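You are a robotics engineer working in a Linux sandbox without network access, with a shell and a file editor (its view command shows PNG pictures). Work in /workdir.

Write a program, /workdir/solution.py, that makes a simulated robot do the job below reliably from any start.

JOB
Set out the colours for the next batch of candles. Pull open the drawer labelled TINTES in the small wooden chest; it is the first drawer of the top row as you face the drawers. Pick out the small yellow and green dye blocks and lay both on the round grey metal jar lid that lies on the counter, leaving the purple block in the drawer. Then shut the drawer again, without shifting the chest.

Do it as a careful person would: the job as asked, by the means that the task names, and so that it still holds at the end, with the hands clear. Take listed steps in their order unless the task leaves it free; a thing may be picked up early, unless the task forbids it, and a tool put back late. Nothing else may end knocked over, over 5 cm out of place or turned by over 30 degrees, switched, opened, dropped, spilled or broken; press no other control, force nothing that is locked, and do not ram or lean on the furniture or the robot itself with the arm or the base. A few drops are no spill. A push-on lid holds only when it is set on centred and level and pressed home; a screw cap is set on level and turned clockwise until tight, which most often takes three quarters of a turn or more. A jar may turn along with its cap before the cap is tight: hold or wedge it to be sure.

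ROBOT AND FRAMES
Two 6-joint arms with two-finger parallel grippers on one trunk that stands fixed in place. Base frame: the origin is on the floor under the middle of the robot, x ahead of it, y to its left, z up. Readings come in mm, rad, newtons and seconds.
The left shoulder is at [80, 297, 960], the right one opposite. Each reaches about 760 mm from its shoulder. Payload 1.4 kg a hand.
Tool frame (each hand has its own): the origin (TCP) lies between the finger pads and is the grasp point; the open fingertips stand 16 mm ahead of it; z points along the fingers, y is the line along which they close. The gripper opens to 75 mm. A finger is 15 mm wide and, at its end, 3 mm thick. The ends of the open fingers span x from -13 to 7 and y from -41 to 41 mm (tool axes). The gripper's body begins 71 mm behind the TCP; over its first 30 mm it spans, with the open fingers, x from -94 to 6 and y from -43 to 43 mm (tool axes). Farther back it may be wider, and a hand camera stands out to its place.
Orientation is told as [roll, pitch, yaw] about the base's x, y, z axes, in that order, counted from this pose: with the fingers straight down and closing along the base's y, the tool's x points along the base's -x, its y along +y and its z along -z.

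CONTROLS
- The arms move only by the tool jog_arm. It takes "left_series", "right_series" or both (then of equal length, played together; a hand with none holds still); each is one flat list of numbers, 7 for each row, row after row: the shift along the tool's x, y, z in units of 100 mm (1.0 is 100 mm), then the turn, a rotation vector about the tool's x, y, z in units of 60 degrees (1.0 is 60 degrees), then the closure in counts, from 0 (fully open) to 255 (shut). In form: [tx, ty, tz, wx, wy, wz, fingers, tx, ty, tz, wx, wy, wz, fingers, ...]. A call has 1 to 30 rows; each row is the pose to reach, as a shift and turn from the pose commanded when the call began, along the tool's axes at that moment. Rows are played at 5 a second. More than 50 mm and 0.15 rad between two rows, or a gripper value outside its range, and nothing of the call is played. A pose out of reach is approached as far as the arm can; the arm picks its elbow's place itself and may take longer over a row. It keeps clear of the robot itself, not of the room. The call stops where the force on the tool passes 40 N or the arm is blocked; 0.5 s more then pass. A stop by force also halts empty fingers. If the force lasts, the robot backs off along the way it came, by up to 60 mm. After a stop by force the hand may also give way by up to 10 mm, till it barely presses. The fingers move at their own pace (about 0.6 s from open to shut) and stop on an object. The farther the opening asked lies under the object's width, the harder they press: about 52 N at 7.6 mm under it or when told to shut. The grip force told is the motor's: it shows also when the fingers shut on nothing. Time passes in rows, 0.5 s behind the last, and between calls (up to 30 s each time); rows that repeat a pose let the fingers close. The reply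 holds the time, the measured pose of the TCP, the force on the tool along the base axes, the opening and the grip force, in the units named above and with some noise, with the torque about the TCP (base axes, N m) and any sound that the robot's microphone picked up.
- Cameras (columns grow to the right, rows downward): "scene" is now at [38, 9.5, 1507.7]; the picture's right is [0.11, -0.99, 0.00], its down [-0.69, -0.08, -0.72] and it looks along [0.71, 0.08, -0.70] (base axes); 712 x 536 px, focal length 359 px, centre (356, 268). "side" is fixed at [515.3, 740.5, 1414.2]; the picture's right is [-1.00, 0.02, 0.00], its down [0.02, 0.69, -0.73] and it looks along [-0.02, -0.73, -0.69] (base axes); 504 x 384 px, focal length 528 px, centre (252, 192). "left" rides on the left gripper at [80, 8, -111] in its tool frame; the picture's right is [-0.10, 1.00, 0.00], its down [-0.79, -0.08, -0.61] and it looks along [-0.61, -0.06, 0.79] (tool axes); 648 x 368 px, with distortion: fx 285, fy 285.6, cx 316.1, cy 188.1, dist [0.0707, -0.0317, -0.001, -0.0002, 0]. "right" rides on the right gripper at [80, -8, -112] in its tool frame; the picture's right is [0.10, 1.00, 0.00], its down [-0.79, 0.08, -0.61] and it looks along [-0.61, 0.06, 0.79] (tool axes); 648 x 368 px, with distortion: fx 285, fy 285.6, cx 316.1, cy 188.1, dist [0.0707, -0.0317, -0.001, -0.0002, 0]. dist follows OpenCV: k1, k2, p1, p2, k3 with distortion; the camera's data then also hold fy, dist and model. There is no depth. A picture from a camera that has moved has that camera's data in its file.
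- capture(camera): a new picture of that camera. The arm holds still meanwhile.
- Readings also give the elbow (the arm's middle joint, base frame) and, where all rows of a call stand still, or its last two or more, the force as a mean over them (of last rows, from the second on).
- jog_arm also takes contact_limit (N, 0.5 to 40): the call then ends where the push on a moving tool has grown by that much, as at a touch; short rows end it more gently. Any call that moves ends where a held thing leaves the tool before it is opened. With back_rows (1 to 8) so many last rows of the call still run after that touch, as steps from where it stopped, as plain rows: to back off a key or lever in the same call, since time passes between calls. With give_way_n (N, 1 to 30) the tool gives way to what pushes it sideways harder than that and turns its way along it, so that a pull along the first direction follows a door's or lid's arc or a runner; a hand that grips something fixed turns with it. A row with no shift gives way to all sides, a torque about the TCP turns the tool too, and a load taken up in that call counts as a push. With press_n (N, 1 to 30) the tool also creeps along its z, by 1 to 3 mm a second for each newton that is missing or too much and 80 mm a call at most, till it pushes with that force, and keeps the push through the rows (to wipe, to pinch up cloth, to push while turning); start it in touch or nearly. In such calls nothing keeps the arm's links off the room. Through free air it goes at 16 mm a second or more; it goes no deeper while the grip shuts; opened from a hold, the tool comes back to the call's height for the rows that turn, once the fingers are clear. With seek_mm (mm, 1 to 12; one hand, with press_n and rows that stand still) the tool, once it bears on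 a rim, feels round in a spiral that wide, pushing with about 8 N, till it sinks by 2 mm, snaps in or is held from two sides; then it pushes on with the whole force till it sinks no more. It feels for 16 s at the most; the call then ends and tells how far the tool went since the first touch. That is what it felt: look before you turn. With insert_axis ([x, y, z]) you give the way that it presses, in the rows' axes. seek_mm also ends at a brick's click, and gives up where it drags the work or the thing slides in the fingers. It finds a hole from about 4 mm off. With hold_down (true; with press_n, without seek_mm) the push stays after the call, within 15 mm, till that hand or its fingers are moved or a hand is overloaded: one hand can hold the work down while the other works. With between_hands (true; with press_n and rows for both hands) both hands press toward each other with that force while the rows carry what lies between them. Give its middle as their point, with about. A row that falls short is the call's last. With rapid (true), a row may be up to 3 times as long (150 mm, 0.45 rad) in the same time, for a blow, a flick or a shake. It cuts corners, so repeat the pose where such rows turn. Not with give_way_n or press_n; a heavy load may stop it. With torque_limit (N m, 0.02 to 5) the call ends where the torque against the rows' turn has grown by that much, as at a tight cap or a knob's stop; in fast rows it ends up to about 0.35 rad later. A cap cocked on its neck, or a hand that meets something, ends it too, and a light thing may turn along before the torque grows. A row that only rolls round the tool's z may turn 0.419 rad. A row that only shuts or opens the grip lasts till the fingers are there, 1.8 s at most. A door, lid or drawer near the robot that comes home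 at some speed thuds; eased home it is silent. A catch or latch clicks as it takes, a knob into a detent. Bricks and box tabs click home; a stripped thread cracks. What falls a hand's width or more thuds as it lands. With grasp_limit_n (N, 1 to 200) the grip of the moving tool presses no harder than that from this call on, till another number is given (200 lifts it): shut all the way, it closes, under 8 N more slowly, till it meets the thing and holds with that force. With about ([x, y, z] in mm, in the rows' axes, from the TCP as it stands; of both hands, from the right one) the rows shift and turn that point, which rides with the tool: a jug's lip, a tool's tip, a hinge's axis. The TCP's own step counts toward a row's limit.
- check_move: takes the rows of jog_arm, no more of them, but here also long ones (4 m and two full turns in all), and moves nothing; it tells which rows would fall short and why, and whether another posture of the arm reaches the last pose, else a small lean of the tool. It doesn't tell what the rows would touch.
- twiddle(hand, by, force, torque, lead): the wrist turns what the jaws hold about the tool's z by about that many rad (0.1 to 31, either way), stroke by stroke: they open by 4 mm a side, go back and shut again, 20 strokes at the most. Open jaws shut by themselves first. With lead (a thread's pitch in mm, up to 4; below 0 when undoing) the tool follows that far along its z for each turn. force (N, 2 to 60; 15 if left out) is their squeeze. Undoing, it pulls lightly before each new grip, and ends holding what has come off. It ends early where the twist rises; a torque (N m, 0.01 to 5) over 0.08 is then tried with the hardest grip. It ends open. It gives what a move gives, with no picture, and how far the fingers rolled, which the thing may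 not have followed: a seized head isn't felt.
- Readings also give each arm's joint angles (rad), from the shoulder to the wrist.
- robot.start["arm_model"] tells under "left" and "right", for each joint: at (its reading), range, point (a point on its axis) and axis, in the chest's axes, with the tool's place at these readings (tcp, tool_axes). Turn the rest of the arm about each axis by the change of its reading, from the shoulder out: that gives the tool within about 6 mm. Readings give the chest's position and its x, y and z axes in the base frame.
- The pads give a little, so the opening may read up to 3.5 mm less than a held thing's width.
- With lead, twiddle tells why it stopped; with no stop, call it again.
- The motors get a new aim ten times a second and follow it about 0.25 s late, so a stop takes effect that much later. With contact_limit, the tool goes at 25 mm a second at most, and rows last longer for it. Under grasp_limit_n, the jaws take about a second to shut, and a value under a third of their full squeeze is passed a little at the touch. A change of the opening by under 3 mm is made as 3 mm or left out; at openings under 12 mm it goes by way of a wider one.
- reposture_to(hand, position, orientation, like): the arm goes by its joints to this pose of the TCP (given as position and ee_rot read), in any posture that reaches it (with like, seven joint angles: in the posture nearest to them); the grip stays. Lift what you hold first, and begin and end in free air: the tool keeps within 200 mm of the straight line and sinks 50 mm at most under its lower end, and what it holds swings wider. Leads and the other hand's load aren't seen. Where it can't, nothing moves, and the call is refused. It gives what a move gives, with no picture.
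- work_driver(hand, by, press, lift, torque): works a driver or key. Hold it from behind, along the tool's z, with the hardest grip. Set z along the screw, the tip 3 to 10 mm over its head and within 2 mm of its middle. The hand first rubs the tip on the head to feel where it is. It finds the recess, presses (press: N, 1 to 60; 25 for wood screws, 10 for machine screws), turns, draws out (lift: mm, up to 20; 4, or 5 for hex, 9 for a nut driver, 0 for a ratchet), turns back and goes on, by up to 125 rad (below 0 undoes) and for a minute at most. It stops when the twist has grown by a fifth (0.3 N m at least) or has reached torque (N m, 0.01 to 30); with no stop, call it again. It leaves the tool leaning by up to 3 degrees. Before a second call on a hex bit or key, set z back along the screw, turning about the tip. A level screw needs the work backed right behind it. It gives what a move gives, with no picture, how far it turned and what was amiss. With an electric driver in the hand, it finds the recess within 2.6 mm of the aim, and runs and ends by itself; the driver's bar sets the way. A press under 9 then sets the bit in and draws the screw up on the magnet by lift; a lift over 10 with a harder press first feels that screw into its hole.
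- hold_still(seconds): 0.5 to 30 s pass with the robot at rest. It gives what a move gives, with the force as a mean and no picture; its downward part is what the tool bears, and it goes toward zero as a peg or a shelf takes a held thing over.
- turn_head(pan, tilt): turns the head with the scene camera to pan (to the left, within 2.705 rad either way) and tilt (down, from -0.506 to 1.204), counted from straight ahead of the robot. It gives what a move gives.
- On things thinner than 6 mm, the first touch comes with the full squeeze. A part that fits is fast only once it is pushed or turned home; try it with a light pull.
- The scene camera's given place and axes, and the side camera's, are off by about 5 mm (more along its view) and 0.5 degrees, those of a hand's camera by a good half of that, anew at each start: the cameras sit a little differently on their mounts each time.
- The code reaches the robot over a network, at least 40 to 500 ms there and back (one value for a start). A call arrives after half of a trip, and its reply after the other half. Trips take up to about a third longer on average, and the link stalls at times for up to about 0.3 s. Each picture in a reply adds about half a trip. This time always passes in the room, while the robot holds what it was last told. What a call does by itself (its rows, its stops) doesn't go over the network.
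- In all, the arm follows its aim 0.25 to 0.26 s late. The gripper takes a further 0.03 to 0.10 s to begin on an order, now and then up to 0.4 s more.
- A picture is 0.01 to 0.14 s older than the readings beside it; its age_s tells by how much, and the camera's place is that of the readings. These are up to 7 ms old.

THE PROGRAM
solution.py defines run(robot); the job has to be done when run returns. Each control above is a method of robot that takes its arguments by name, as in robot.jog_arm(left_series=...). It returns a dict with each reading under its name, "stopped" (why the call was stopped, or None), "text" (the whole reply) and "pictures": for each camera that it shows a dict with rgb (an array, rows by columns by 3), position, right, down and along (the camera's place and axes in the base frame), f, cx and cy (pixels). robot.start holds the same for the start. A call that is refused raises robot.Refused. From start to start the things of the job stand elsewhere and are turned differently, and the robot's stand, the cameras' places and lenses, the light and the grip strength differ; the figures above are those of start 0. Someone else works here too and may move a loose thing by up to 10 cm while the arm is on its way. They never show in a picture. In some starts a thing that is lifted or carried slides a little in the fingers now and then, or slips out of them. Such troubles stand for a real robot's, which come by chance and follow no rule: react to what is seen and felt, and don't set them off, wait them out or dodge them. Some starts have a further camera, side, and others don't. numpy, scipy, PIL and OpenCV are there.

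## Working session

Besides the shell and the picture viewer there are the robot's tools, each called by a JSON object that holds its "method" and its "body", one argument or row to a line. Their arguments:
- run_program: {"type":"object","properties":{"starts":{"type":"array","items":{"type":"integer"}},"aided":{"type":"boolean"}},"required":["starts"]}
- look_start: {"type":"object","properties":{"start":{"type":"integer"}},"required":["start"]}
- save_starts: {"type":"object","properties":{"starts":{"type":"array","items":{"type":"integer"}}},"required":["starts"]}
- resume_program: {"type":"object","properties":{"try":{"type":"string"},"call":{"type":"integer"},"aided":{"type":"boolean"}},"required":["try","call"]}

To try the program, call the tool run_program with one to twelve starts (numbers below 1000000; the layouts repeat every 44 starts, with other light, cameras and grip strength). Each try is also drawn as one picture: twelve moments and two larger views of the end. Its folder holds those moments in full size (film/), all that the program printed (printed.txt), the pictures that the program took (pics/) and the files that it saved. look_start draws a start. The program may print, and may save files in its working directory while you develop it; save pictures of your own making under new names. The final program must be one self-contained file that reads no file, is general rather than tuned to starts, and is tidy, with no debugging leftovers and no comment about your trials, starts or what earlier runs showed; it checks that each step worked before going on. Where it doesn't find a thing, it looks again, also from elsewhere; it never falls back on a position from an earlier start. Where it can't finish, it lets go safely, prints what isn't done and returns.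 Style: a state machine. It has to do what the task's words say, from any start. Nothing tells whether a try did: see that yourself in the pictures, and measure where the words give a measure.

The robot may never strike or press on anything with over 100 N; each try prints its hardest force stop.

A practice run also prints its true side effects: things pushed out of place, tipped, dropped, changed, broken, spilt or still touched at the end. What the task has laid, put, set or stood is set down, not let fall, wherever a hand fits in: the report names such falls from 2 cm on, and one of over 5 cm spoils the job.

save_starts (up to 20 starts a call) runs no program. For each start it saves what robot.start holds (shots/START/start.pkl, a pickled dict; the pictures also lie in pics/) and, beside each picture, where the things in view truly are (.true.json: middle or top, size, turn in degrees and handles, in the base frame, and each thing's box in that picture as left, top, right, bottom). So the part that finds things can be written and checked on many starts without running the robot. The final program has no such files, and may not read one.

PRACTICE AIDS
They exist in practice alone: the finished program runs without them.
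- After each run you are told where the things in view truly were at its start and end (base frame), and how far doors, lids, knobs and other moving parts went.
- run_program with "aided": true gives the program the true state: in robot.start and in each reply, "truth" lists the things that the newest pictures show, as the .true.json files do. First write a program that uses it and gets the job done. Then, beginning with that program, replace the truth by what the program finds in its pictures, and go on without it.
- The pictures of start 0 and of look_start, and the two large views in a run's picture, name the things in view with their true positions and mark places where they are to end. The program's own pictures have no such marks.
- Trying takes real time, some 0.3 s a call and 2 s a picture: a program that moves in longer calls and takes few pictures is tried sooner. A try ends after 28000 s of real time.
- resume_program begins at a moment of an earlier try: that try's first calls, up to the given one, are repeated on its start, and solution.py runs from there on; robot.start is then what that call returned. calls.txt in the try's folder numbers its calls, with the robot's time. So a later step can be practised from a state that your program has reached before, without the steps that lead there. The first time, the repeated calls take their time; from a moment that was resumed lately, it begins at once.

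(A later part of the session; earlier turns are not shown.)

{"method": "run_program", "body": {
  "starts": [17,31,30,29,43,37,9,7,13,18,27,42]
}}

```text
start 17: the program ran to its end; ended at 214 s after 116 calls; force stops 0; side effects: none; picture: runs/018_start17/film.png
truly, at the start (base frame, mm): dye drawer middle [731.0, -73.0, 830.0], slid to 0.0 (shut 0.0, open 100.0); metal jar lid middle [620.0, 90.0, 726.0], turned -69.0 degrees; wick drawer middle [731.0, -180.0, 830.0], slid to 0.0 (shut 0.0, open 100.0); tag drawer middle [731.0, -288.0, 830.0], slid to 0.0 (shut 0.0, open 100.0); cork drawer middle [731.0, -180.0, 753.0], slid to 0.0 (shut 0.0, open 100.0); small drawer chest middle [752.0, -180.0, 801.0], turned -90.0 degrees; sundries drawer middle [731.0, -288.0, 753.0], slid to 0.0 (shut 0.0, open 100.0); clip drawer middle [731.0, -73.0, 753.0], slid to 0.0 (shut 0.0, open 100.0)
truly, at the end (base frame, mm): dye drawer middle [731.0, -73.0, 830.0], slid to -0.0 (shut 0.0, open 100.0); wax dye block middle [635.0, 84.0, 736.0], turned -72.0 degrees; metal jar lid middle [620.0, 90.0, 726.0], turned -69.0 degrees; wax dye block middle [611.0, 93.0, 736.0], turned -59.0 degrees; black hot plate dial middle [641.0, 525.0, 786.0], turned to 0.0 degrees (shut 0.0, open 180.0)
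truly, parts that move: dye drawer slides from 0 (shut) to 100 (open) mm: 0 at the start, 0 to 99.4 on the way, -0 at the end; wick drawer slides from 0 (shut) to 100 (open) mm: 0 at the start, 0 to 0 on the way, 0 at the end; tag drawer slides from 0 (shut) to 100 (open) mm: 0 at the start, 0 to 0 on the way, 0 at the end; cork drawer slides from 0 (shut) to 100 (open) mm: 0 at the start, 0 to 0 on the way, 0 at the end; sundries drawer slides from 0 (shut) to 100 (open) mm: 0 at the start, 0 to 0 on the way, 0 at the end; clip drawer slides from 0 (shut) to 100 (open) mm: 0 at the start, 0 to 0 on the way, 0 at the end; black hot plate dial turns from 0 (shut) to 180 (open) degrees: 0 at the start, 0 to 0 on the way, 0 at the end
Done: the yellow and the green block lie on the lid, and the drawer is shut.
FT OD FB PB LB FB FB PB LB FB FB SD CJ | calls 116 pics 37 cpu 22

start 31: the program ran to its end; ended at 421 s after 231 calls; force stops 0; side effects: none; picture: runs/018_start31/film.png
truly, at the start (base frame, mm): dye drawer middle [700.0, -73.0, 830.0], slid to 0.0 (shut 0.0, open 100.0); metal jar lid middle [631.0, 196.0, 726.0], turned 38.0 degrees; flat brush middle [654.0, 329.0, 757.0], turned -170.0 degrees
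truly, at the end (base frame, mm): dye drawer middle [700.0, -73.0, 830.0], slid to -0.0 (shut 0.0, open 100.0); wax dye block middle [624.0, 193.0, 736.0], turned 120.0 degrees; metal jar lid middle [631.0, 196.0, 726.0], turned 38.0 degrees; wax dye block middle [636.0, 212.0, 736.0], turned 91.0 degrees; black hot plate dial middle [591.0, 525.0, 786.0], turned to 0.0 degrees (shut 0.0, open 180.0); flat brush middle [654.0, 329.0, 757.0], turned -170.0 degrees; rounded board middle [480.0, 665.0, 736.0], turned -93.0 degrees
truly, parts that move: dye drawer slides from 0 (shut) to 100 (open) mm: 0 at the start, 0 to 100 on the way, -0 at the end; black hot plate dial turns from 0 (shut) to 180 (open) degrees: 0 at the start, 0 to 0 on the way, 0 at the end; tag drawer slides from 0 (shut) to 100 (open) mm: 0 at the start, 0 to 0 on the way, 0 at the end; wick drawer slides from 0 (shut) to 100 (open) mm: 0 at the start, 0 to 0 on the way, 0 at the end; sundries drawer slides from 0 (shut) to 100 (open) mm: 0 at the start, 0 to 0 on the way, 0 at the end; cork drawer slides from 0 (shut) to 100 (open) mm: 0 at the start, 0 to 0 on the way, 0 at the end; clip drawer slides from 0 (shut) to 100 (open) mm: 0 at the start, 0 to 0 on the way, 0 at the end
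the fingers missed the yellow block
Done: the yellow and the green block lie on the lid, and the drawer is shut.
FT OD FB PB LB FB PB LB FB FB PB FB PB LB FB FB PB FB PB LB FB FB SD CJ | calls 231 pics 64 cpu 41

start 30: the program ran to its end; ended at 221 s after 130 calls; force stops 0; side effects: none; picture: runs/018_start30/film.png
truly, at the start (base frame, mm): dye drawer middle [683.0, -23.0, 830.0], slid to 0.0 (shut 0.0, open 100.0); metal jar lid middle [573.0, 153.0, 726.0], turned 46.0 degrees; flat brush middle [654.0, 379.0, 757.0], turned -170.0 degrees
truly, at the end (base frame, mm): dye drawer middle [683.0, -23.0, 830.0], slid to 0.5 (shut 0.0, open 100.0); wax dye block middle [591.0, 155.0, 736.0], turned -160.0 degrees; metal jar lid middle [573.0, 153.0, 726.0], turned 46.0 degrees; wax dye block middle [565.0, 149.0, 736.0], turned -50.0 degrees; black hot plate dial middle [591.0, 575.0, 786.0], turned to 0.0 degrees (shut 0.0, open 180.0); flat brush middle [654.0, 379.0, 757.0], turned -170.0 degrees
truly, parts that move: dye drawer slides from 0 (shut) to 100 (open) mm: 0 at the start, 0 to 98.9 on the way, 0.5 at the end; black hot plate dial turns from 0 (shut) to 180 (open) degrees: 0 at the start, 0 to 0 on the way, 0 at the end; tag drawer slides from 0 (shut) to 100 (open) mm: 0 at the start, 0 to 0 on the way, 0 at the end; wick drawer slides from 0 (shut) to 100 (open) mm: 0 at the start, 0 to 0 on the way, 0 at the end; sundries drawer slides from 0 (shut) to 100 (open) mm: 0 at the start, 0 to 0 on the way, 0 at the end; cork drawer slides from 0 (shut) to 100 (open) mm: 0 at the start, 0 to 0 on the way, 0 at the end; clip drawer slides from 0 (shut) to 100 (open) mm: 0 at the start, 0 to 0 on the way, 0 at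 the end
Done: the yellow and the green block lie on the lid, and the drawer is shut.
FT OD FB PB LB FB FB PB LB FB FB SD CJ | calls 130 pics 39 cpu 24

start 29: the program ran to its end; ended at 286 s after 165 calls; force stops 0; side effects: none; picture: runs/018_start29/film.png
truly, at the start (base frame, mm): dye drawer middle [674.0, -23.0, 830.0], slid to 0.0 (shut 0.0, open 100.0); metal jar lid middle [677.0, 215.0, 726.0], turned 42.0 degrees; flat brush middle [654.0, 379.0, 757.0], turned -170.0 degrees; clip drawer middle [674.0, -23.0, 753.0], slid to 0.0 (shut 0.0, open 100.0)
truly, at the end (base frame, mm): dye drawer middle [673.0, -23.0, 830.0], slid to 0.9 (shut 0.0, open 100.0); wax dye block middle [690.0, 208.0, 736.0], turned 49.0 degrees; metal jar lid middle [677.0, 215.0, 726.0], turned 42.0 degrees; wax dye block middle [675.0, 230.0, 736.0], turned -39.0 degrees; black hot plate dial middle [591.0, 575.0, 786.0], turned to 0.0 degrees (shut 0.0, open 180.0); flat brush middle [654.0, 379.0, 757.0], turned -170.0 degrees
truly, parts that move: dye drawer slides from 0 (shut) to 100 (open) mm: 0 at the start, 0 to 97.7 on the way, 0.9 at the end; clip drawer slides from 0 (shut) to 100 (open) mm: 0 at the start, 0 to 0 on the way, 0 at the end; black hot plate dial turns from 0 (shut) to 180 (open) degrees: 0 at the start, 0 to 0 on the way, 0 at the end; wick drawer slides from 0 (shut) to 100 (open) mm: 0 at the start, 0 to 0 on the way, 0 at the end; cork drawer slides from 0 (shut) to 100 (open) mm: 0 at the start, 0 to 0 on the way, 0 at the end; tag drawer slides from 0 (shut) to 100 (open) mm: 0 at the start, 0 to 0 on the way, 0 at the end; sundries drawer slides from 0 (shut) to 100 (open) mm: 0 at the start, 0 to 0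 on the way, 0 at the end
Done: the yellow and the green block lie on the lid, and the drawer is shut.
FT OD FB PB LB FB FB PB LB FB FB PB LB FB FB SD CJ | calls 165 pics 46 cpu 28

start 43: the program ran to its end; ended at 361 s after 208 calls; force stops 0; side effects: none; picture: runs/018_start43/film.png
truly, at the start (base frame, mm): dye drawer middle [669.0, -73.0, 830.0], slid to 0.0 (shut 0.0, open 100.0); metal jar lid middle [670.0, 71.0, 726.0], turned 4.0 degrees; wick drawer middle [669.0, -180.0, 830.0], slid to 0.0 (shut 0.0, open 100.0); tag drawer middle [669.0, -287.0, 830.0], slid to 0.0 (shut 0.0, open 100.0); cork drawer middle [669.0, -180.0, 753.0], slid to 0.0 (shut 0.0, open 100.0); small drawer chest middle [690.0, -180.0, 801.0], turned -90.0 degrees; sundries drawer middle [669.0, -287.0, 753.0], slid to 0.0 (shut 0.0, open 100.0); clip drawer middle [669.0, -73.0, 753.0], slid to 0.0 (shut 0.0, open 100.0)
truly, at the end (base frame, mm): dye drawer middle [669.0, -73.0, 830.0], slid to -0.0 (shut 0.0, open 100.0); wax dye block middle [674.0, 54.0, 736.0], turned -150.0 degrees; metal jar lid middle [670.0, 71.0, 726.0], turned 4.0 degrees; wax dye block middle [669.0, 83.0, 736.0], turned -8.0 degrees; black hot plate dial middle [591.0, 525.0, 786.0], turned to 0.0 degrees (shut 0.0, open 180.0); rounded board middle [480.0, 665.0, 736.0], turned -93.0 degrees; flat brush middle [654.0, 329.0, 757.0], turned -170.0 degrees; tag drawer middle [669.0, -287.0, 830.0], slid to 0.0 (shut 0.0, open 100.0)
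truly, parts that move: dye drawer slides from 0 (shut) to 100 (open) mm: 0 at the start, 0 to 97.8 on the way, -0 at the end; wick drawer slides from 0 (shut) to 100 (open) mm: 0 at the start, 0 to 0 on the way, 0 at the end; tag drawer slides from 0 (shut) to 100 (open) mm: 0 at the start, 0 to 0 on the way, 0 at the end; cork drawer slides from 0 (shut) to 100 (open) mm: 0 at the start, 0 to 0 on the way, 0 at the end; sundries drawer slides from 0 (shut) to 100 (open) mm: 0 at the start, 0 to 0 on the way, 0 at the end; clip drawer slides from 0 (shut) to 100 (open) mm: 0 at the start, 0 to 0 on the way, 0 at the end; black hot plate dial turns from 0 (shut) to 180 (open) degrees: 0 at the start, 0 to 0 on the way, 0 at the end
Done: the yellow and the green block lie on the lid, and the drawer is shut.
FT OD FB PB LB FB PB LB FB FB PB LB FB FB PB LB FB FB SD CJ | calls 208 pics 59 cpu 35

start 37: the program ran to its end; ended at 245 s after 103 calls; force stops 0; side effects: none; picture: runs/018_start37/film.png
truly, at the start (base frame, mm): dye drawer middle [410.0, -73.0, 830.0], slid to 0.0 (shut 0.0, open 100.0); metal jar lid middle [537.0, 87.0, 726.0], turned -145.0 degrees; wick drawer middle [410.0, -180.0, 830.0], slid to 0.0 (shut 0.0, open 100.0); small drawer chest middle [431.0, -180.0, 801.0], turned -90.0 degrees; tag drawer middle [410.0, -287.0, 830.0], slid to 0.0 (shut 0.0, open 100.0); cork drawer middle [410.0, -180.0, 753.0], slid to 0.0 (shut 0.0, open 100.0); clip drawer middle [410.0, -73.0, 753.0], slid to 0.0 (shut 0.0, open 100.0); sundries drawer middle [410.0, -287.0, 753.0], slid to 0.0 (shut 0.0, open 100.0); flat brush middle [604.0, 329.0, 757.0], turned -170.0 degrees
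truly, at the end (base frame, mm): dye drawer middle [410.0, -73.0, 830.0], slid to -0.0 (shut 0.0, open 100.0); wax dye block middle [518.0, 87.0, 736.0], turned 41.0 degrees; metal jar lid middle [537.0, 87.0, 726.0], turned -145.0 degrees; wax dye block middle [547.0, 102.0, 736.0], turned -30.0 degrees; tag drawer middle [410.0, -287.0, 830.0], slid to 0.0 (shut 0.0, open 100.0); sundries drawer middle [410.0, -287.0, 753.0], slid to 0.0 (shut 0.0, open 100.0); wick drawer middle [410.0, -180.0, 830.0], slid to 0.0 (shut 0.0, open 100.0); small drawer chest middle [431.0, -180.0, 801.0], turned -90.0 degrees; black hot plate dial middle [541.0, 525.0, 786.0], turned to 0.0 degrees (shut 0.0, open 180.0); cork drawer middle [410.0, -180.0, 753.0], slid to 0.0 (shut 0.0, open 100.0); cork stopper middle [441.0, -192.0, 742.0], turned -90.0 degrees; flat brush middle [604.0, 329.0, 757.0], turned -170.0 degrees; rounded board middle [430.0, 665.0, 736.0], turned -93.0 degrees; melting pot middle [670.0, 525.0, 896.0], turned -105.0 degrees
truly, parts that move: dye drawer slides from 0 (shut) to 100 (open) mm: 0 at the start, 0 to 98.9 on the way, -0 at the end; wick drawer slides from 0 (shut) to 100 (open) mm: 0 at the start, 0 to 0 on the way, 0 at the end; tag drawer slides from 0 (shut) to 100 (open) mm: 0 at the start, 0 to 0 on the way, 0 at the end; cork drawer slides from 0 (shut) to 100 (open) mm: 0 at the start, 0 to 0 on the way, 0 at the end; clip drawer slides from 0 (shut) to 100 (open) mm: 0 at the start, 0 to 0 on the way, 0 at the end; sundries drawer slides from 0 (shut) to 100 (open) mm: 0 at the start, 0 to 0 on the way, 0 at the end; black hot plate dial turns from 0 (shut) to 180 (open) degrees: 0 at the start, 0 to 0 on the way, 0 at the end
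Done: the yellow and the green block lie on the lid, and the drawer is shut.
FT OD FB PB LB FB FB PB LB FB FB SD CJ | calls 103 pics 34 cpu 25

start 9: the program ran to its end; ended at 231 s after 110 calls; force stops 0; side effects: none; picture: runs/018_start9/film.png
truly, at the start (base frame, mm): dye drawer middle [424.0, -73.0, 830.0], slid to 0.0 (shut 0.0, open 100.0); metal jar lid middle [459.0, 83.0, 726.0], turned 149.0 degrees; wick drawer middle [424.0, -180.0, 830.0], slid to 0.0 (shut 0.0, open 100.0); small drawer chest middle [445.0, -180.0, 801.0], turned -90.0 degrees; tag drawer middle [424.0, -287.0, 830.0], slid to 0.0 (shut 0.0, open 100.0); cork drawer middle [424.0, -180.0, 753.0], slid to 0.0 (shut 0.0, open 100.0); clip drawer middle [424.0, -73.0, 753.0], slid to 0.0 (shut 0.0, open 100.0); sundries drawer middle [424.0, -287.0, 753.0], slid to 0.0 (shut 0.0, open 100.0)
truly, at the end (base frame, mm): dye drawer middle [424.0, -73.0, 830.0], slid to -0.0 (shut 0.0, open 100.0); wax dye block middle [441.0, 85.0, 736.0], turned 0.0 degrees; metal jar lid middle [459.0, 83.0, 726.0], turned 149.0 degrees; wax dye block middle [476.0, 83.0, 736.0], turned -40.0 degrees; tag drawer middle [424.0, -287.0, 830.0], slid to 0.0 (shut 0.0, open 100.0); sundries drawer middle [424.0, -287.0, 753.0], slid to 0.0 (shut 0.0, open 100.0); wick drawer middle [424.0, -180.0, 830.0], slid to 0.0 (shut 0.0, open 100.0); small drawer chest middle [445.0, -180.0, 801.0], turned -90.0 degrees; cork drawer middle [424.0, -180.0, 753.0], slid to 0.0 (shut 0.0, open 100.0); black hot plate dial middle [591.0, 525.0, 786.0], turned to 0.0 degrees (shut 0.0, open 180.0); cork stopper middle [455.0, -192.0, 742.0], turned -90.0 degrees; flat brush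 middle [654.0, 329.0, 757.0], turned -170.0 degrees; rounded board middle [480.0, 665.0, 736.0], turned -93.0 degrees
truly, parts that move: dye drawer slides from 0 (shut) to 100 (open) mm: 0 at the start, 0 to 99.9 on the way, -0 at the end; wick drawer slides from 0 (shut) to 100 (open) mm: 0 at the start, 0 to 0 on the way, 0 at the end; tag drawer slides from 0 (shut) to 100 (open) mm: 0 at the start, 0 to 0 on the way, 0 at the end; cork drawer slides from 0 (shut) to 100 (open) mm: 0 at the start, 0 to 0 on the way, 0 at the end; clip drawer slides from 0 (shut) to 100 (open) mm: 0 at the start, 0 to 0 on the way, 0 at the end; sundries drawer slides from 0 (shut) to 100 (open) mm: 0 at the start, 0 to 0 on the way, 0 at the end; black hot plate dial turns from 0 (shut) to 180 (open) degrees: 0 at the start, 0 to 0 on the way, 0 at the end
Done: the yellow and the green block lie on the lid, and the drawer is shut.
FT OD FB PB LB FB FB PB LB FB FB SD CJ | calls 110 pics 37 cpu 26

start 7: the program ran to its end; ended at 234 s after 113 calls; force stops 0; side effects: none; picture: runs/018_start7/film.png
truly, at the start (base frame, mm): dye drawer middle [599.0, 70.0, 830.0], slid to 0.0 (shut 0.0, open 100.0); metal jar lid middle [722.0, 194.0, 726.0], turned 36.0 degrees; clip drawer middle [599.0, 70.0, 753.0], slid to 0.0 (shut 0.0, open 100.0); wick drawer middle [599.0, -37.0, 830.0], slid to 0.0 (shut 0.0, open 100.0); tag drawer middle [599.0, -144.0, 830.0], slid to 0.0 (shut 0.0, open 100.0); flat brush middle [654.0, 329.0, 757.0], turned -170.0 degrees; small drawer chest middle [620.0, -37.0, 801.0], turned -90.0 degrees; cork drawer middle [599.0, -37.0, 753.0], slid to 0.0 (shut 0.0, open 100.0); sundries drawer middle [599.0, -144.0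, 753.0], slid to 0.0 (shut 0.0, open 100.0); black hot plate dial middle [591.0, 525.0, 786.0], turned to 0.0 degrees (shut 0.0, open 180.0)
truly, at the end (base frame, mm): dye drawer middle [599.0, 70.0, 830.0], slid to 0.3 (shut 0.0, open 100.0); wax dye block middle [736.0, 200.0, 736.0], turned 1.0 degrees; metal jar lid middle [722.0, 194.0, 726.0], turned 36.0 degrees; wax dye block middle [711.0, 195.0, 736.0], turned -10.0 degrees; black hot plate dial middle [591.0, 525.0, 786.0], turned to 0.0 degrees (shut 0.0, open 180.0); flat brush middle [654.0, 329.0, 757.0], turned -170.0 degrees; rounded board middle [480.0, 665.0, 736.0], turned -93.0 degrees
truly, parts that move: dye drawer slides from 0 (shut) to 100 (open) mm: 0 at the start, 0 to 98.9 on the way, 0.3 at the end; clip drawer slides from 0 (shut) to 100 (open) mm: 0 at the start, 0 to 0 on the way, 0 at the end; wick drawer slides from 0 (shut) to 100 (open) mm: 0 at the start, 0 to 0 on the way, -0 at the end; tag drawer slides from 0 (shut) to 100 (open) mm: 0 at the start, 0 to 0 on the way, -0 at the end; cork drawer slides from 0 (shut) to 100 (open) mm: 0 at the start, 0 to 0 on the way, 0 at the end; sundries drawer slides from 0 (shut) to 100 (open) mm: 0 at the start, 0 to 0 on the way, 0 at the end; black hot plate dial turns from 0 (shut) to 180 (open) degrees: 0 at the start, 0 to 0 on the way, 0 at the end
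Done: the yellow and the green block lie on the lid, and the drawer is shut.
FT OD FB PB LB FB FB PB LB FB FB SD CJ | calls 113 pics 37 cpu 23

start 13: the program ran to its end; ended at 239 s after 105 calls; force stops 0; side effects: none; picture: runs/018_start13/film.png
truly, at the start (base frame, mm): dye drawer middle [599.0, 80.0, 830.0], slid to 0.0 (shut 0.0, open 100.0); metal jar lid middle [704.0, 281.0, 726.0], turned -123.0 degrees; wick drawer middle [599.0, -27.0, 830.0], slid to 0.0 (shut 0.0, open 100.0); tag drawer middle [599.0, -134.0, 830.0], slid to 0.0 (shut 0.0, open 100.0); cork drawer middle [599.0, -27.0, 753.0], slid to 0.0 (shut 0.0, open 100.0); small drawer chest middle [620.0, -27.0, 801.0], turned -90.0 degrees; clip drawer middle [599.0, 80.0, 753.0], slid to 0.0 (shut 0.0, open 100.0); sundries drawer middle [599.0, -134.0, 753.0], slid to 0.0 (shut 0.0, open 100.0); flat brush middle [654.0, 379.0, 757.0], turned -170.0 degrees
truly, at the end (base frame, mm): dye drawer middle [599.0, 80.0, 830.0], slid to 0.3 (shut 0.0, open 100.0); wax dye block middle [709.0, 293.0, 736.0], turned 11.0 degrees; metal jar lid middle [704.0, 281.0, 726.0], turned -123.0 degrees; wax dye block middle [686.0, 282.0, 736.0], turned -1.0 degrees; black hot plate dial middle [591.0, 575.0, 786.0], turned to 0.0 degrees (shut 0.0, open 180.0); flat brush middle [654.0, 379.0, 757.0], turned -170.0 degrees
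truly, parts that move: dye drawer slides from 0 (shut) to 100 (open) mm: 0 at the start, 0 to 97 on the way, 0.3 at the end; wick drawer slides from 0 (shut) to 100 (open) mm: 0 at the start, 0 to 0 on the way, 0 at the end; tag drawer slides from 0 (shut) to 100 (open) mm: 0 at the start, 0 to 0 on the way, 0 at the end; cork drawer slides from 0 (shut) to 100 (open) mm: 0 at the start, 0 to 0 on the way, 0 at the end; clip drawer slides from 0 (shut) to 100 (open) mm: 0 at the start, 0 to 0 on the way, 0 at the end; sundries drawer slides from 0 (shut) to 100 (open) mm: 0 at the start, 0 to 0 on the way, 0 at the end; black hot plate dial turns from 0 (shut) to 180 (open) degrees: 0 at the start, 0 to 0 on the way, 0 at the end
Done: the yellow and the green block lie on the lid, and the drawer is shut.
FT OD FB PB LB FB FB PB LB FB FB SD CJ | calls 105 pics 36 cpu 23

start 18: the program ran to its end; ended at 337 s after 210 calls; force stops 0; side effects: none; picture: runs/018_start18/film.png
truly, at the start (base frame, mm): dye drawer middle [561.0, -73.0, 830.0], slid to 0.0 (shut 0.0, open 100.0); metal jar lid middle [658.0, 134.0, 726.0], turned 172.0 degrees; wick drawer middle [561.0, -180.0, 830.0], slid to 0.0 (shut 0.0, open 100.0); tag drawer middle [561.0, -287.0, 830.0], slid to 0.0 (shut 0.0, open 100.0); small drawer chest middle [582.0, -180.0, 801.0], turned -90.0 degrees; cork drawer middle [561.0, -180.0, 753.0], slid to 0.0 (shut 0.0, open 100.0); clip drawer middle [561.0, -73.0, 753.0], slid to 0.0 (shut 0.0, open 100.0); sundries drawer middle [561.0, -287.0, 753.0], slid to 0.0 (shut 0.0, open 100.0)
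truly, at the end (base frame, mm): dye drawer middle [560.0, -73.0, 830.0], slid to 0.9 (shut 0.0, open 100.0); wax dye block middle [660.0, 118.0, 736.0], turned -151.0 degrees; metal jar lid middle [658.0, 134.0, 726.0], turned 172.0 degrees; wax dye block middle [663.0, 147.0, 736.0], turned -13.0 degrees; tag drawer middle [561.0, -287.0, 830.0], slid to 0.0 (shut 0.0, open 100.0); sundries drawer middle [561.0, -287.0, 753.0], slid to 0.0 (shut 0.0, open 100.0); wick drawer middle [561.0, -180.0, 830.0], slid to 0.0 (shut 0.0, open 100.0); black hot plate dial middle [641.0, 525.0, 786.0], turned to 0.0 degrees (shut 0.0, open 180.0); small drawer chest middle [582.0, -180.0, 801.0], turned -90.0 degrees; cork drawer middle [561.0, -180.0, 753.0], slid to 0.0 (shut 0.0, open 100.0)
truly, parts that move: dye drawer slides from 0 (shut) to 100 (open) mm: 0 at the start, 0 to 100 on the way, 0.9 at the end; wick drawer slides from 0 (shut) to 100 (open) mm: 0 at the start, 0 to 0 on the way, 0 at the end; tag drawer slides from 0 (shut) to 100 (open) mm: 0 at the start, 0 to 0 on the way, 0 at the end; cork drawer slides from 0 (shut) to 100 (open) mm: 0 at the start, 0 to 0 on the way, 0 at the end; clip drawer slides from 0 (shut) to 100 (open) mm: 0 at the start, 0 to 0 on the way, 0 at the end; sundries drawer slides from 0 (shut) to 100 (open) mm: 0 at the start, 0 to 0 on the way, 0 at the end; black hot plate dial turns from 0 (shut) to 180 (open) degrees: 0 at the start, 0 to 0 on the way, 0 at the end
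LAY_BLOCK: the left arm stopped: stopped in row 10 (left hand): the held thing left the tool; the commanded pose is now the measured one
Done: the yellow and the green block lie on the lid, and the drawer is shut.
FT OD FB PB LB R FT FB FB PB LB FB PB LB FB FB PB LB FB FB SD CJ | calls 210 pics 59 cpu 36

start 27: the program ran to its end; ended at 713 s after 393 calls; force stops 0; side effects: none; picture: runs/018_start27/film.png
truly, at the start (base frame, mm): dye drawer middle [642.0, -73.0, 830.0], slid to 0.0 (shut 0.0, open 100.0); metal jar lid middle [692.0, 197.0, 726.0], turned -168.0 degrees; tag drawer middle [642.0, -287.0, 830.0], slid to 0.0 (shut 0.0, open 100.0); sundries drawer middle [642.0, -287.0, 753.0], slid to 0.0 (shut 0.0, open 100.0)
truly, at the end (base frame, mm): dye drawer middle [642.0, -73.0, 830.0], slid to 0.6 (shut 0.0, open 100.0); wax dye block middle [708.0, 180.0, 736.0], turned -31.0 degrees; metal jar lid middle [692.0, 197.0, 726.0], turned -168.0 degrees; wax dye block middle [681.0, 211.0, 736.0], turned 170.0 degrees; black hot plate dial middle [591.0, 525.0, 786.0], turned to 0.0 degrees (shut 0.0, open 180.0); tag drawer middle [642.0, -287.0, 830.0], slid to 0.0 (shut 0.0, open 100.0); flat brush middle [654.0, 330.0, 757.0], turned -170.0 degrees; rounded board middle [480.0, 665.0, 736.0], turned -93.0 degrees
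truly, parts that move: dye drawer slides from 0 (shut) to 100 (open) mm: 0 at the start, 0 to 97 on the way, 0.6 at the end; tag drawer slides from 0 (shut) to 100 (open) mm: 0 at the start, 0 to 0 on the way, 0 at the end; sundries drawer slides from 0 (shut) to 100 (open) mm: 0 at the start, 0 to 0 on the way, 0 at the end; black hot plate dial turns from 0 (shut) to 180 (open) degrees: 0 at the start, 0 to 0 on the way, 0 at the end; wick drawer slides from 0 (shut) to 100 (open) mm: 0 at the start, 0 to 0 on the way, 0 at the end; cork drawer slides from 0 (shut) to 100 (open) mm: 0 at the start, 0 to 0 on the way, 0 at the end; clip drawer slides from 0 (shut) to 100 (open) mm: 0 at the start, 0 to 0 on the way, 0 at the end
PICK_BLOCK: the left hand does not get where it should
PICK_BLOCK: the left hand does not get where it should
PICK_BLOCK: the left hand does not get where it should
PICK_BLOCK: the left hand does not get where it should
PICK_BLOCK: the left hand does not get where it should
PICK_BLOCK: the left hand does not get where it should
PICK_BLOCK: the left hand does not get where it should
Done: the yellow and the green block lie on the lid, and the drawer is shut.
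FT OD FB PB LB FB PB R FT FB PB R FT FB PB R FT FB PB R FT FB PB R FT FB PB R FT FB PB R FT FB PB LB FB OD FB PB LB FB FB PB FB PB LB FB FB SD CJ | calls 393 pics 107 cpu 85

start 42: the program ran to its end; ended at 334 s after 188 calls; force stops 0; side effects: none; picture: runs/018_start42/film.png
truly, at the start (base frame, mm): dye drawer middle [649.0, -65.0, 830.0], slid to 0.0 (shut 0.0, open 100.0); metal jar lid middle [714.0, 142.0, 726.0], turned 162.0 degrees; clip drawer middle [649.0, -65.0, 753.0], slid to 0.0 (shut 0.0, open 100.0); flat brush middle [704.0, 279.0, 757.0], turned -170.0 degrees; wick drawer middle [649.0, -172.0, 830.0], slid to 0.0 (shut 0.0, open 100.0); tag drawer middle [649.0, -279.0, 830.0], slid to 0.0 (shut 0.0, open 100.0)
truly, at the end (base frame, mm): dye drawer middle [649.0, -65.0, 830.0], slid to 0.7 (shut 0.0, open 100.0); wax dye block middle [728.0, 135.0, 736.0], turned -29.0 degrees; metal jar lid middle [714.0, 142.0, 726.0], turned 162.0 degrees; wax dye block middle [710.0, 147.0, 736.0], turned 0.0 degrees; black hot plate dial middle [641.0, 475.0, 786.0], turned to 0.0 degrees (shut 0.0, open 180.0); rounded board middle [530.0, 615.0, 736.0], turned -93.0 degrees; tag drawer middle [649.0, -279.0, 830.0], slid to 0.0 (shut 0.0, open 100.0)
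truly, parts that move: dye drawer slides from 0 (shut) to 100 (open) mm: 0 at the start, 0 to 96.9 on the way, 0.7 at the end; clip drawer slides from 0 (shut) to 100 (open) mm: 0 at the start, 0 to 0 on the way, 0 at the end; wick drawer slides from 0 (shut) to 100 (open) mm: 0 at the start, 0 to 0 on the way, 0 at the end; tag drawer slides from 0 (shut) to 100 (open) mm: 0 at the start, 0 to 0 on the way, 0 at the end; black hot plate dial turns from 0 (shut) to 180 (open) degrees: 0 at the start, 0 to 0 on the way, 0 at the end; sundries drawer slides from 0 (shut) to 100 (open) mm: 0 at the start, 0 to 0 on the way, 0 at the end; cork drawer slides from 0 (shut) to 100 (open) mm: 0 at the start, 0 to 0 on the way, 0 at the end
Done: the yellow and the green block lie on the lid, and the drawer is shut.
FT OD FB PB LB FB PB LB FB FB PB LB FB FB PB LB FB FB SD CJ | calls 188 pics 54 cpu 30
```

```bash
cd /workdir && wc -l src/*.py && cat src/i_job.py
```

```text
  128 src/a_base.py
  191 src/b_chest.py
   62 src/c_hand.py
  169 src/d_things.py
   43 src/e_chain.py
  190 src/f_room.py
  200 src/g_arm.py
  226 src/h_plan.py
  350 src/i_job.py
   84 src/z_debug.py
 1643 total


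WANTED = ("green", "yellow")
OPEN, SHUT = 97.0, 1.0  # the drawer's travel ends at 100 mm
HEAD_POSES = [(0.0, 0.95), (0.3, 0.85), (-0.3, 0.85)]
KNOB_FORCE, BLOCK_FORCE = 15, 30
TOUCH = 2.5  # mm past the surface: the soft arm then rests its fingertips on it, and the hold is as deep as can be
MOST_SETBACKS, MOST_STEPS = 14, 90


class State(Enum):
    FIND_THINGS = auto()
    OPEN_DRAWER = auto()
    FIND_BLOCK = auto()
    PICK_BLOCK = auto()
    LAY_BLOCK = auto()
    FIND_LID = auto()
    SHUT_DRAWER = auto()
    CHECK_JOB = auto()
    RECOVER = auto()
    GIVE_UP = auto()
    END = auto()


class Job:
    """The state machine: each state is the method of its name, which checks its work and returns the next state."""

    def __init__(self, robot):
        self.link, self.room = Link(robot), Room()
        self.arms = [Arm(self.link, self.room, side) for side in ARM_BASE]
        self.arm, self.colour = self.arms[0], WANTED[0]
        self.laid, self.lost_at, self.doubted = set(), {}, False

    def run(self):
        state, setbacks, steps = State.FIND_THINGS, 0, 0
        while state is not State.END:
            steps += 1
            if setbacks > MOST_SETBACKS or steps > MOST_STEPS:
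                state = State.GIVE_UP
            try:
                state = getattr(self, state.name.lower())()
            except Setback as setback:
                print(f"{state.name}: {setback}")
                state, setbacks = State.RECOVER, setbacks + 1

    def next_state(self):
        if self.arm.held is not None:
            return State.LAY_BLOCK
        missing = [colour for colour in WANTED if colour not in self.laid]
        if not missing:
            return State.SHUT_DRAWER if self.room.opening > SHUT else State.CHECK_JOB
        self.colour = missing[0]
        block = self.room.blocks.get(self.colour)
        outside = block is not None and not self.room.in_drawer(block.pose.p)
        return State.FIND_BLOCK if outside or self.room.opening > OPEN - 6 else State.OPEN_DRAWER

    # States

    def find_things(self):
        self.park()
        self.look_from_head()
        for arm in self.arms:
            if arm.view is None:
                try:
                    arm.look()
                except Setback:
                    continue
        return self.next_state()

    def open_drawer(self):
        self.slide_drawer(OPEN)
        return self.next_state()

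    def find_block(self):
        room, colour = self.room, self.colour
        for view, near, within in self.views_of(colour):
            foot, score = room.spot_block(view, colour, near, within)
            found = score > 0.35 and room.see_block(view, colour, foot)
            if score > 0.35 and not found:
                view = self.survey(level_grid(foot + UP * BLOCK_HEIGHT, 12, 6))
                found = room.see_block(view, colour, room.spot_block(view, colour, foot, 30)[0])
            if found:
                break
        else:
            room.blocks.pop(colour, None)
            raise Setback(f"the {colour} block is nowhere to be seen")
        block = room.blocks[colour]
        if room.on_lid(block.pose.p):
            self.laid.add(colour)
            return self.next_state()
        for other in ("green", "yellow", "purple"):
            if other != colour:
                foot, score = room.spot_block(view, other, block.pose.p, 70)
                if score > 0.5 and not room.see_block(view, other, foot) and other not in room.blocks:
                    room.blocks[other] = Solid(Pose(foot + UP * BLOCK_HEIGHT / 2, np.eye(3)), FLAT)
        return State.PICK_BLOCK

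    def pick_block(self):
        room, colour = self.room, self.colour
        plan, planned = plan_pick(self.arms, room, colour), room.blocks[colour].pose
        if plan is None:
            raise Setback(f"no hand can reach the {colour} block")

        def track(view):
            block = room.blocks[colour]
            if not room.see_block(view, colour, block.foot()) and room.shown_in(view)(block.corners()[1::2]).all():
                if room.spot_block(view, colour, block.pose.p, 12)[1] < 0.25:
                    return None
            return room.blocks[colour].pose.p - planned.p

        arm = plan.arm
        goal = self.approach(plan, track, [(3, 2.0), (1, 2.0)])
        if goal is None:
            return State.FIND_BLOCK
        arm.follow(goal.shifted(-TOUCH * UP), GENTLE)
        arm.grip(0, BLOCK_FORCE)
        room.opening_spread = 2.0
        if not 5 < arm.gap() < 21:
            arm.grip(plan.gap)
            self.back_out()
            print(f"the fingers missed the {colour} block")
            return State.FIND_BLOCK
        arm.held = held_as(room.blocks.pop(colour), arm.pose())
        self.back_out()
        self.check_hold()
        return State.LAY_BLOCK

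    def lay_block(self):
        room, arm = self.room, self.arm
        plan, planned = plan_laying(arm, room, lid_spots(room)), room.lid
        by_other = min(lid_placings(other, room)[1].min(initial=np.inf) for other in self.arms)
        if plan is None or plan.cost > by_other + HAND_OVER + 2.5:
            self.lay_on_counter()
        elif not self.set_down(plan, lambda view: room.lid - planned if room.see_lid(view, planned, 26) else None):
            return State.FIND_LID
        return self.next_state()

    def find_lid(self):
        room = self.room
        around = room.lid + 110 * circle(8)
        if room.see_lid(self.arm.look(), room.lid, 130) or room.see_lid(self.survey(around), room.lid, 130):
            return self.next_state()
        return State.FIND_THINGS

    def shut_drawer(self):
        self.slide_drawer(0.0)
        return self.next_state()

    def check_job(self):
        room = self.room
        self.park()
        view = self.look_from_head()
        unseen = {colour for colour in WANTED if room.spot_block(view, colour, room.lid, LID_RADIUS - 5)[1] < 0.3}
        if unseen and not self.doubted:
            self.laid, self.doubted = self.laid - unseen, True
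            return self.next_state()
        if room.opening > SHUT + 2:
            return State.SHUT_DRAWER
        print("Done: the yellow and the green block lie on the lid, and the drawer is shut.")
        return State.END

    def recover(self):
        arm, room = self.arm, self.room
        if arm.held is not None and arm.gap() < 5:
            arm.held, self.lost_at[self.colour] = None, arm.pose().p
        if arm.held is None and arm.fingers == 255:
            arm.grip(max(arm.gap(), BLOCK_WIDTH) + LET_GO)
        if room.chest is not None:
            self.back_out()
        return State.FIND_THINGS

    def give_up(self):
        steps = [self.recover, lambda: self.arm.held is not None and self.lay_on_counter(),
                 lambda: self.arm.held is None and self.room.opening > SHUT + 2 and self.slide_drawer(0.0),
                 self.recover, self.park]
        for step in steps:
            try:
                step()
            except Setback as setback:
                print(f"GIVE_UP: {setback}")
        left = [f"the {colour} block is not on the lid" for colour in WANTED if colour not in self.laid]
        left += ["the drawer is not shut"] * int(self.room.opening > SHUT + 2)
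        print("Not done:", "; ".join(left) or "the last check")
        return State.END

    # Looking

    def look_from_head(self):
        """Finds the chest and the lid with the scene camera, turning the head until both are seen."""
        missing = "chest"
        for pan, tilt in HEAD_POSES:
            self.link.call("turn_head", pan=pan, tilt=tilt)
            view = self.link.picture("scene")
            if self.room.see_chest(view):
                missing = "lid"
                if self.room.see_lid(view):
                    return view
        raise Setback(f"the scene camera does not find the {missing}")

    def survey(self, points):
        arm, tool = plan_view([self.arm] if self.arm.held else self.arms, self.room, points.reshape(-1, 3))
        self.travel(arm, tool)
        return arm.look()

    def views_of(self, colour):
        """Views in which the block may show, the likeliest first, each with where to search it."""
        room = self.room
        if colour in room.blocks:
            block = room.blocks[colour]
            if self.arm.view is not None and room.on_lid(block.pose.p):
                view = self.arm.look()
                room.see_lid(view, room.lid, 20)
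                yield view, block.pose.p, 25
            yield self.survey(level_grid(block.foot() + UP * BLOCK_HEIGHT, 20, 8)), block.pose.p, 70
        if colour not in self.lost_at or room.in_drawer(np.r_[self.lost_at[colour][:2], room.drawer().p[2] + 1]):
            yield from self.views_of_drawer()
        self.park()
        view, near, tried = self.look_from_head(), self.lost_at.get(colour, room.lid), []
        for within in (150, 420, 420):
            foot, score = room.spot_block(view, colour, near, within, tried)
            if score > 0.2:
                tried.append(foot)
                yield self.survey(level_grid(foot + UP * BLOCK_HEIGHT, 20, 8)), foot, 70
        yield from self.views_of_drawer()
        for place in (near, room.lid, room.chest.outward([-50, DRAWER_Y, 0]), room.chest.outward([75, 215, 0])):
            yield self.survey(level_grid(np.r_[place[:2], COUNTER_Z + BLOCK_HEIGHT], 60, 20)), place, 160

    def views_of_drawer(self):
        room = self.room
        unseen = room.drawer().outward(level_grid([52, 0, BLOCK_HEIGHT], [36, 32], 8).reshape(-1, 3))
        for _ in range(3):
            if len(unseen) > 3 and room.opening > 50:
                view = self.survey(unseen)
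                yield view, room.drawer().outward([52, 0, 0]), 70
                unseen = unseen[~room.shown_in(view)(unseen)]

    # Moving

    def travel(self, arm, goal):
        """Takes one arm through free air, after the other has made room."""
        other = self.arms[arm is self.arms[0]]
        if goal is not PARK[arm.side]:
            self.park([other])
        self.arm = arm if other.held is None else other
        in_the_way = Solid(other.pose().shifted([20, 0, 110]), [230, 130, 260])
        arm.glide(route(arm, goal, self.room.solids() + [in_the_way]), SWIFT)

    def park(self, arms=None):
        for arm in arms or sorted(self.arms, key=lambda arm: arm is not self.arm):
            if np.linalg.norm(arm.pose().p - PARK[arm.side].p) > 30:
                self.travel(arm, PARK[arm.side])

    def approach(self, plan, track, last_stops):
        """Goes in along the plan's way by stops (step, tolerance), looking and correcting at each. `track` tells from
        a view how far the goal has moved, or None. Returns the goal, or None with the hand back in free air."""
        arm, way, shift = plan.arm, plan.way, np.zeros(3)
        if arm.held is None:
            arm.grip(plan.gap)
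        self.travel(arm, way[-1])
        here = len(way.p) - 1
        for stop, tolerance in [(here, 8.0)] + [(8, 5.0)] * (here > 12) + last_stops:
            if stop < here:
                arm.follow(way[stop:here][::-1].shifted(shift), STEADY if stop > 2 else GENTLE)
            here = stop
            for _ in range(3):
                arm.settle(way[stop].shifted(shift), tolerance / 2)
                shift = track(arm.look())
                if shift is None or np.linalg.norm(shift) > 14 or not arm.reaches(way.shifted(shift), -0.05).all():
                    return self.back_out()
                if arm.miss(way[stop].shifted(shift)) < tolerance:
                    break
            if arm.miss(way[stop].shifted(shift)) > tolerance + 3:
                raise Setback(f"the {arm.side} hand does not get where it should")
        return way[0].shifted(shift)

    def back_out(self):
        """Brings the hand out into free air, unless it is there already."""
        arm, room = self.arm, self.room
        solids = room.solids() + list(room.blocks.values())
        if hand_clearance(arm.pose(), arm.gap(), solids, arm.held) < CLEAR - 4:
            way = way_out(arm, arm.pose(), arm.gap(), solids, arm.held)
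            if way is None:
                arm.glide(arm.joints() + np.radians([0, -8, 0, 0, 0, 0]), STEADY)
            else:
                arm.follow(way[1:], STEADY)

    def slide_drawer(self, opening):
        """Takes the knob, slides the drawer to this opening by stages that are checked in pictures, and lets go."""
        room, inward = self.room, self.room.chest.R[:, 0]
        plan, planned = plan_knob(self.arms, room, opening), room.opening
        if plan is None:
            raise Setback("no hand can reach the knob")
        arm = plan.arm
        if self.approach(plan, lambda view: inward * (planned - room.opening), [(3, 2.0), (0, 2.0)]) is None:
            return
        arm.grip(0, KNOB_FORCE)
        if not 11 < arm.gap() < 21:
            raise Setback("the fingers missed the knob")
        rail, drag = arm.pose(), 0.0
        goal, tolerance = (opening, 2.0) if opening else (-0.4, SHUT)
        for _ in range(6):
            left = goal - room.opening
            if abs(left) < tolerance or opening and left < 0:
                break
            far, before = abs(left) > 14, arm.pose().p
            stroke = np.sign(left) * ((min(abs(left) - 8, 48) if far else abs(left)) + drag)
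            rail = rail.shifted(inward * ((before - rail.p) @ inward))
            arm.follow(rail.shifted(-np.linspace(0, stroke, 6)[1:, None] * inward), STEADY if far else GENTLE / 2)
            gone = (before - arm.pose().p) @ inward
            drag = np.clip(abs(stroke) - abs(gone), 0, 7)
            room.slide_drawer(room.opening + gone, 2.0)
            arm.look()
            if arm.gap() < 11:
                raise Setback("the drawer did not follow the hand")
        arm.grip(KNOB_GAP)
        self.back_out()
        arm.look()

    def check_hold(self):
        if self.arm.gap() < 5:
            raise Setback(f"the {self.colour} block has slipped out of the fingers")

    def lay_on_counter(self):
        """Lays the held block where either arm can take it."""
        for spot in hand_over_spots(self.arms, self.room):
            plan = plan_laying(self.arm, self.room, spot[None])
            if plan is not None and self.set_down(plan, lambda view: np.zeros(3)):
                return
        raise Setback(f"there is no place for the {self.colour} block")

    def set_down(self, plan, track):
        """Brings the held block down as planned and lets go of it; tells whether it got there."""
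        arm, room = self.arm, self.room
        goal = self.approach(plan, track, [(3, 4.0)])
        if goal is None:
            return False
        arm.follow(goal, GENTLE)
        self.check_hold()
        pose = arm.pose() @ arm.held.pose
        arm.grip(plan.gap)
        arm.held, self.laid, self.lost_at[self.colour] = None, set(), pose.p
        level = room.lid[2] if room.on_lid(pose.p) else COUNTER_Z
        room.blocks[self.colour] = Solid(Pose(np.r_[pose.p[:2], level + BLOCK_HEIGHT / 2],
                                              turn(UP * np.arctan2(pose.R[1, 0], pose.R[0, 0]))), FLAT)
        self.back_out()
        return True


def run(robot):
    Job(robot).run()
```

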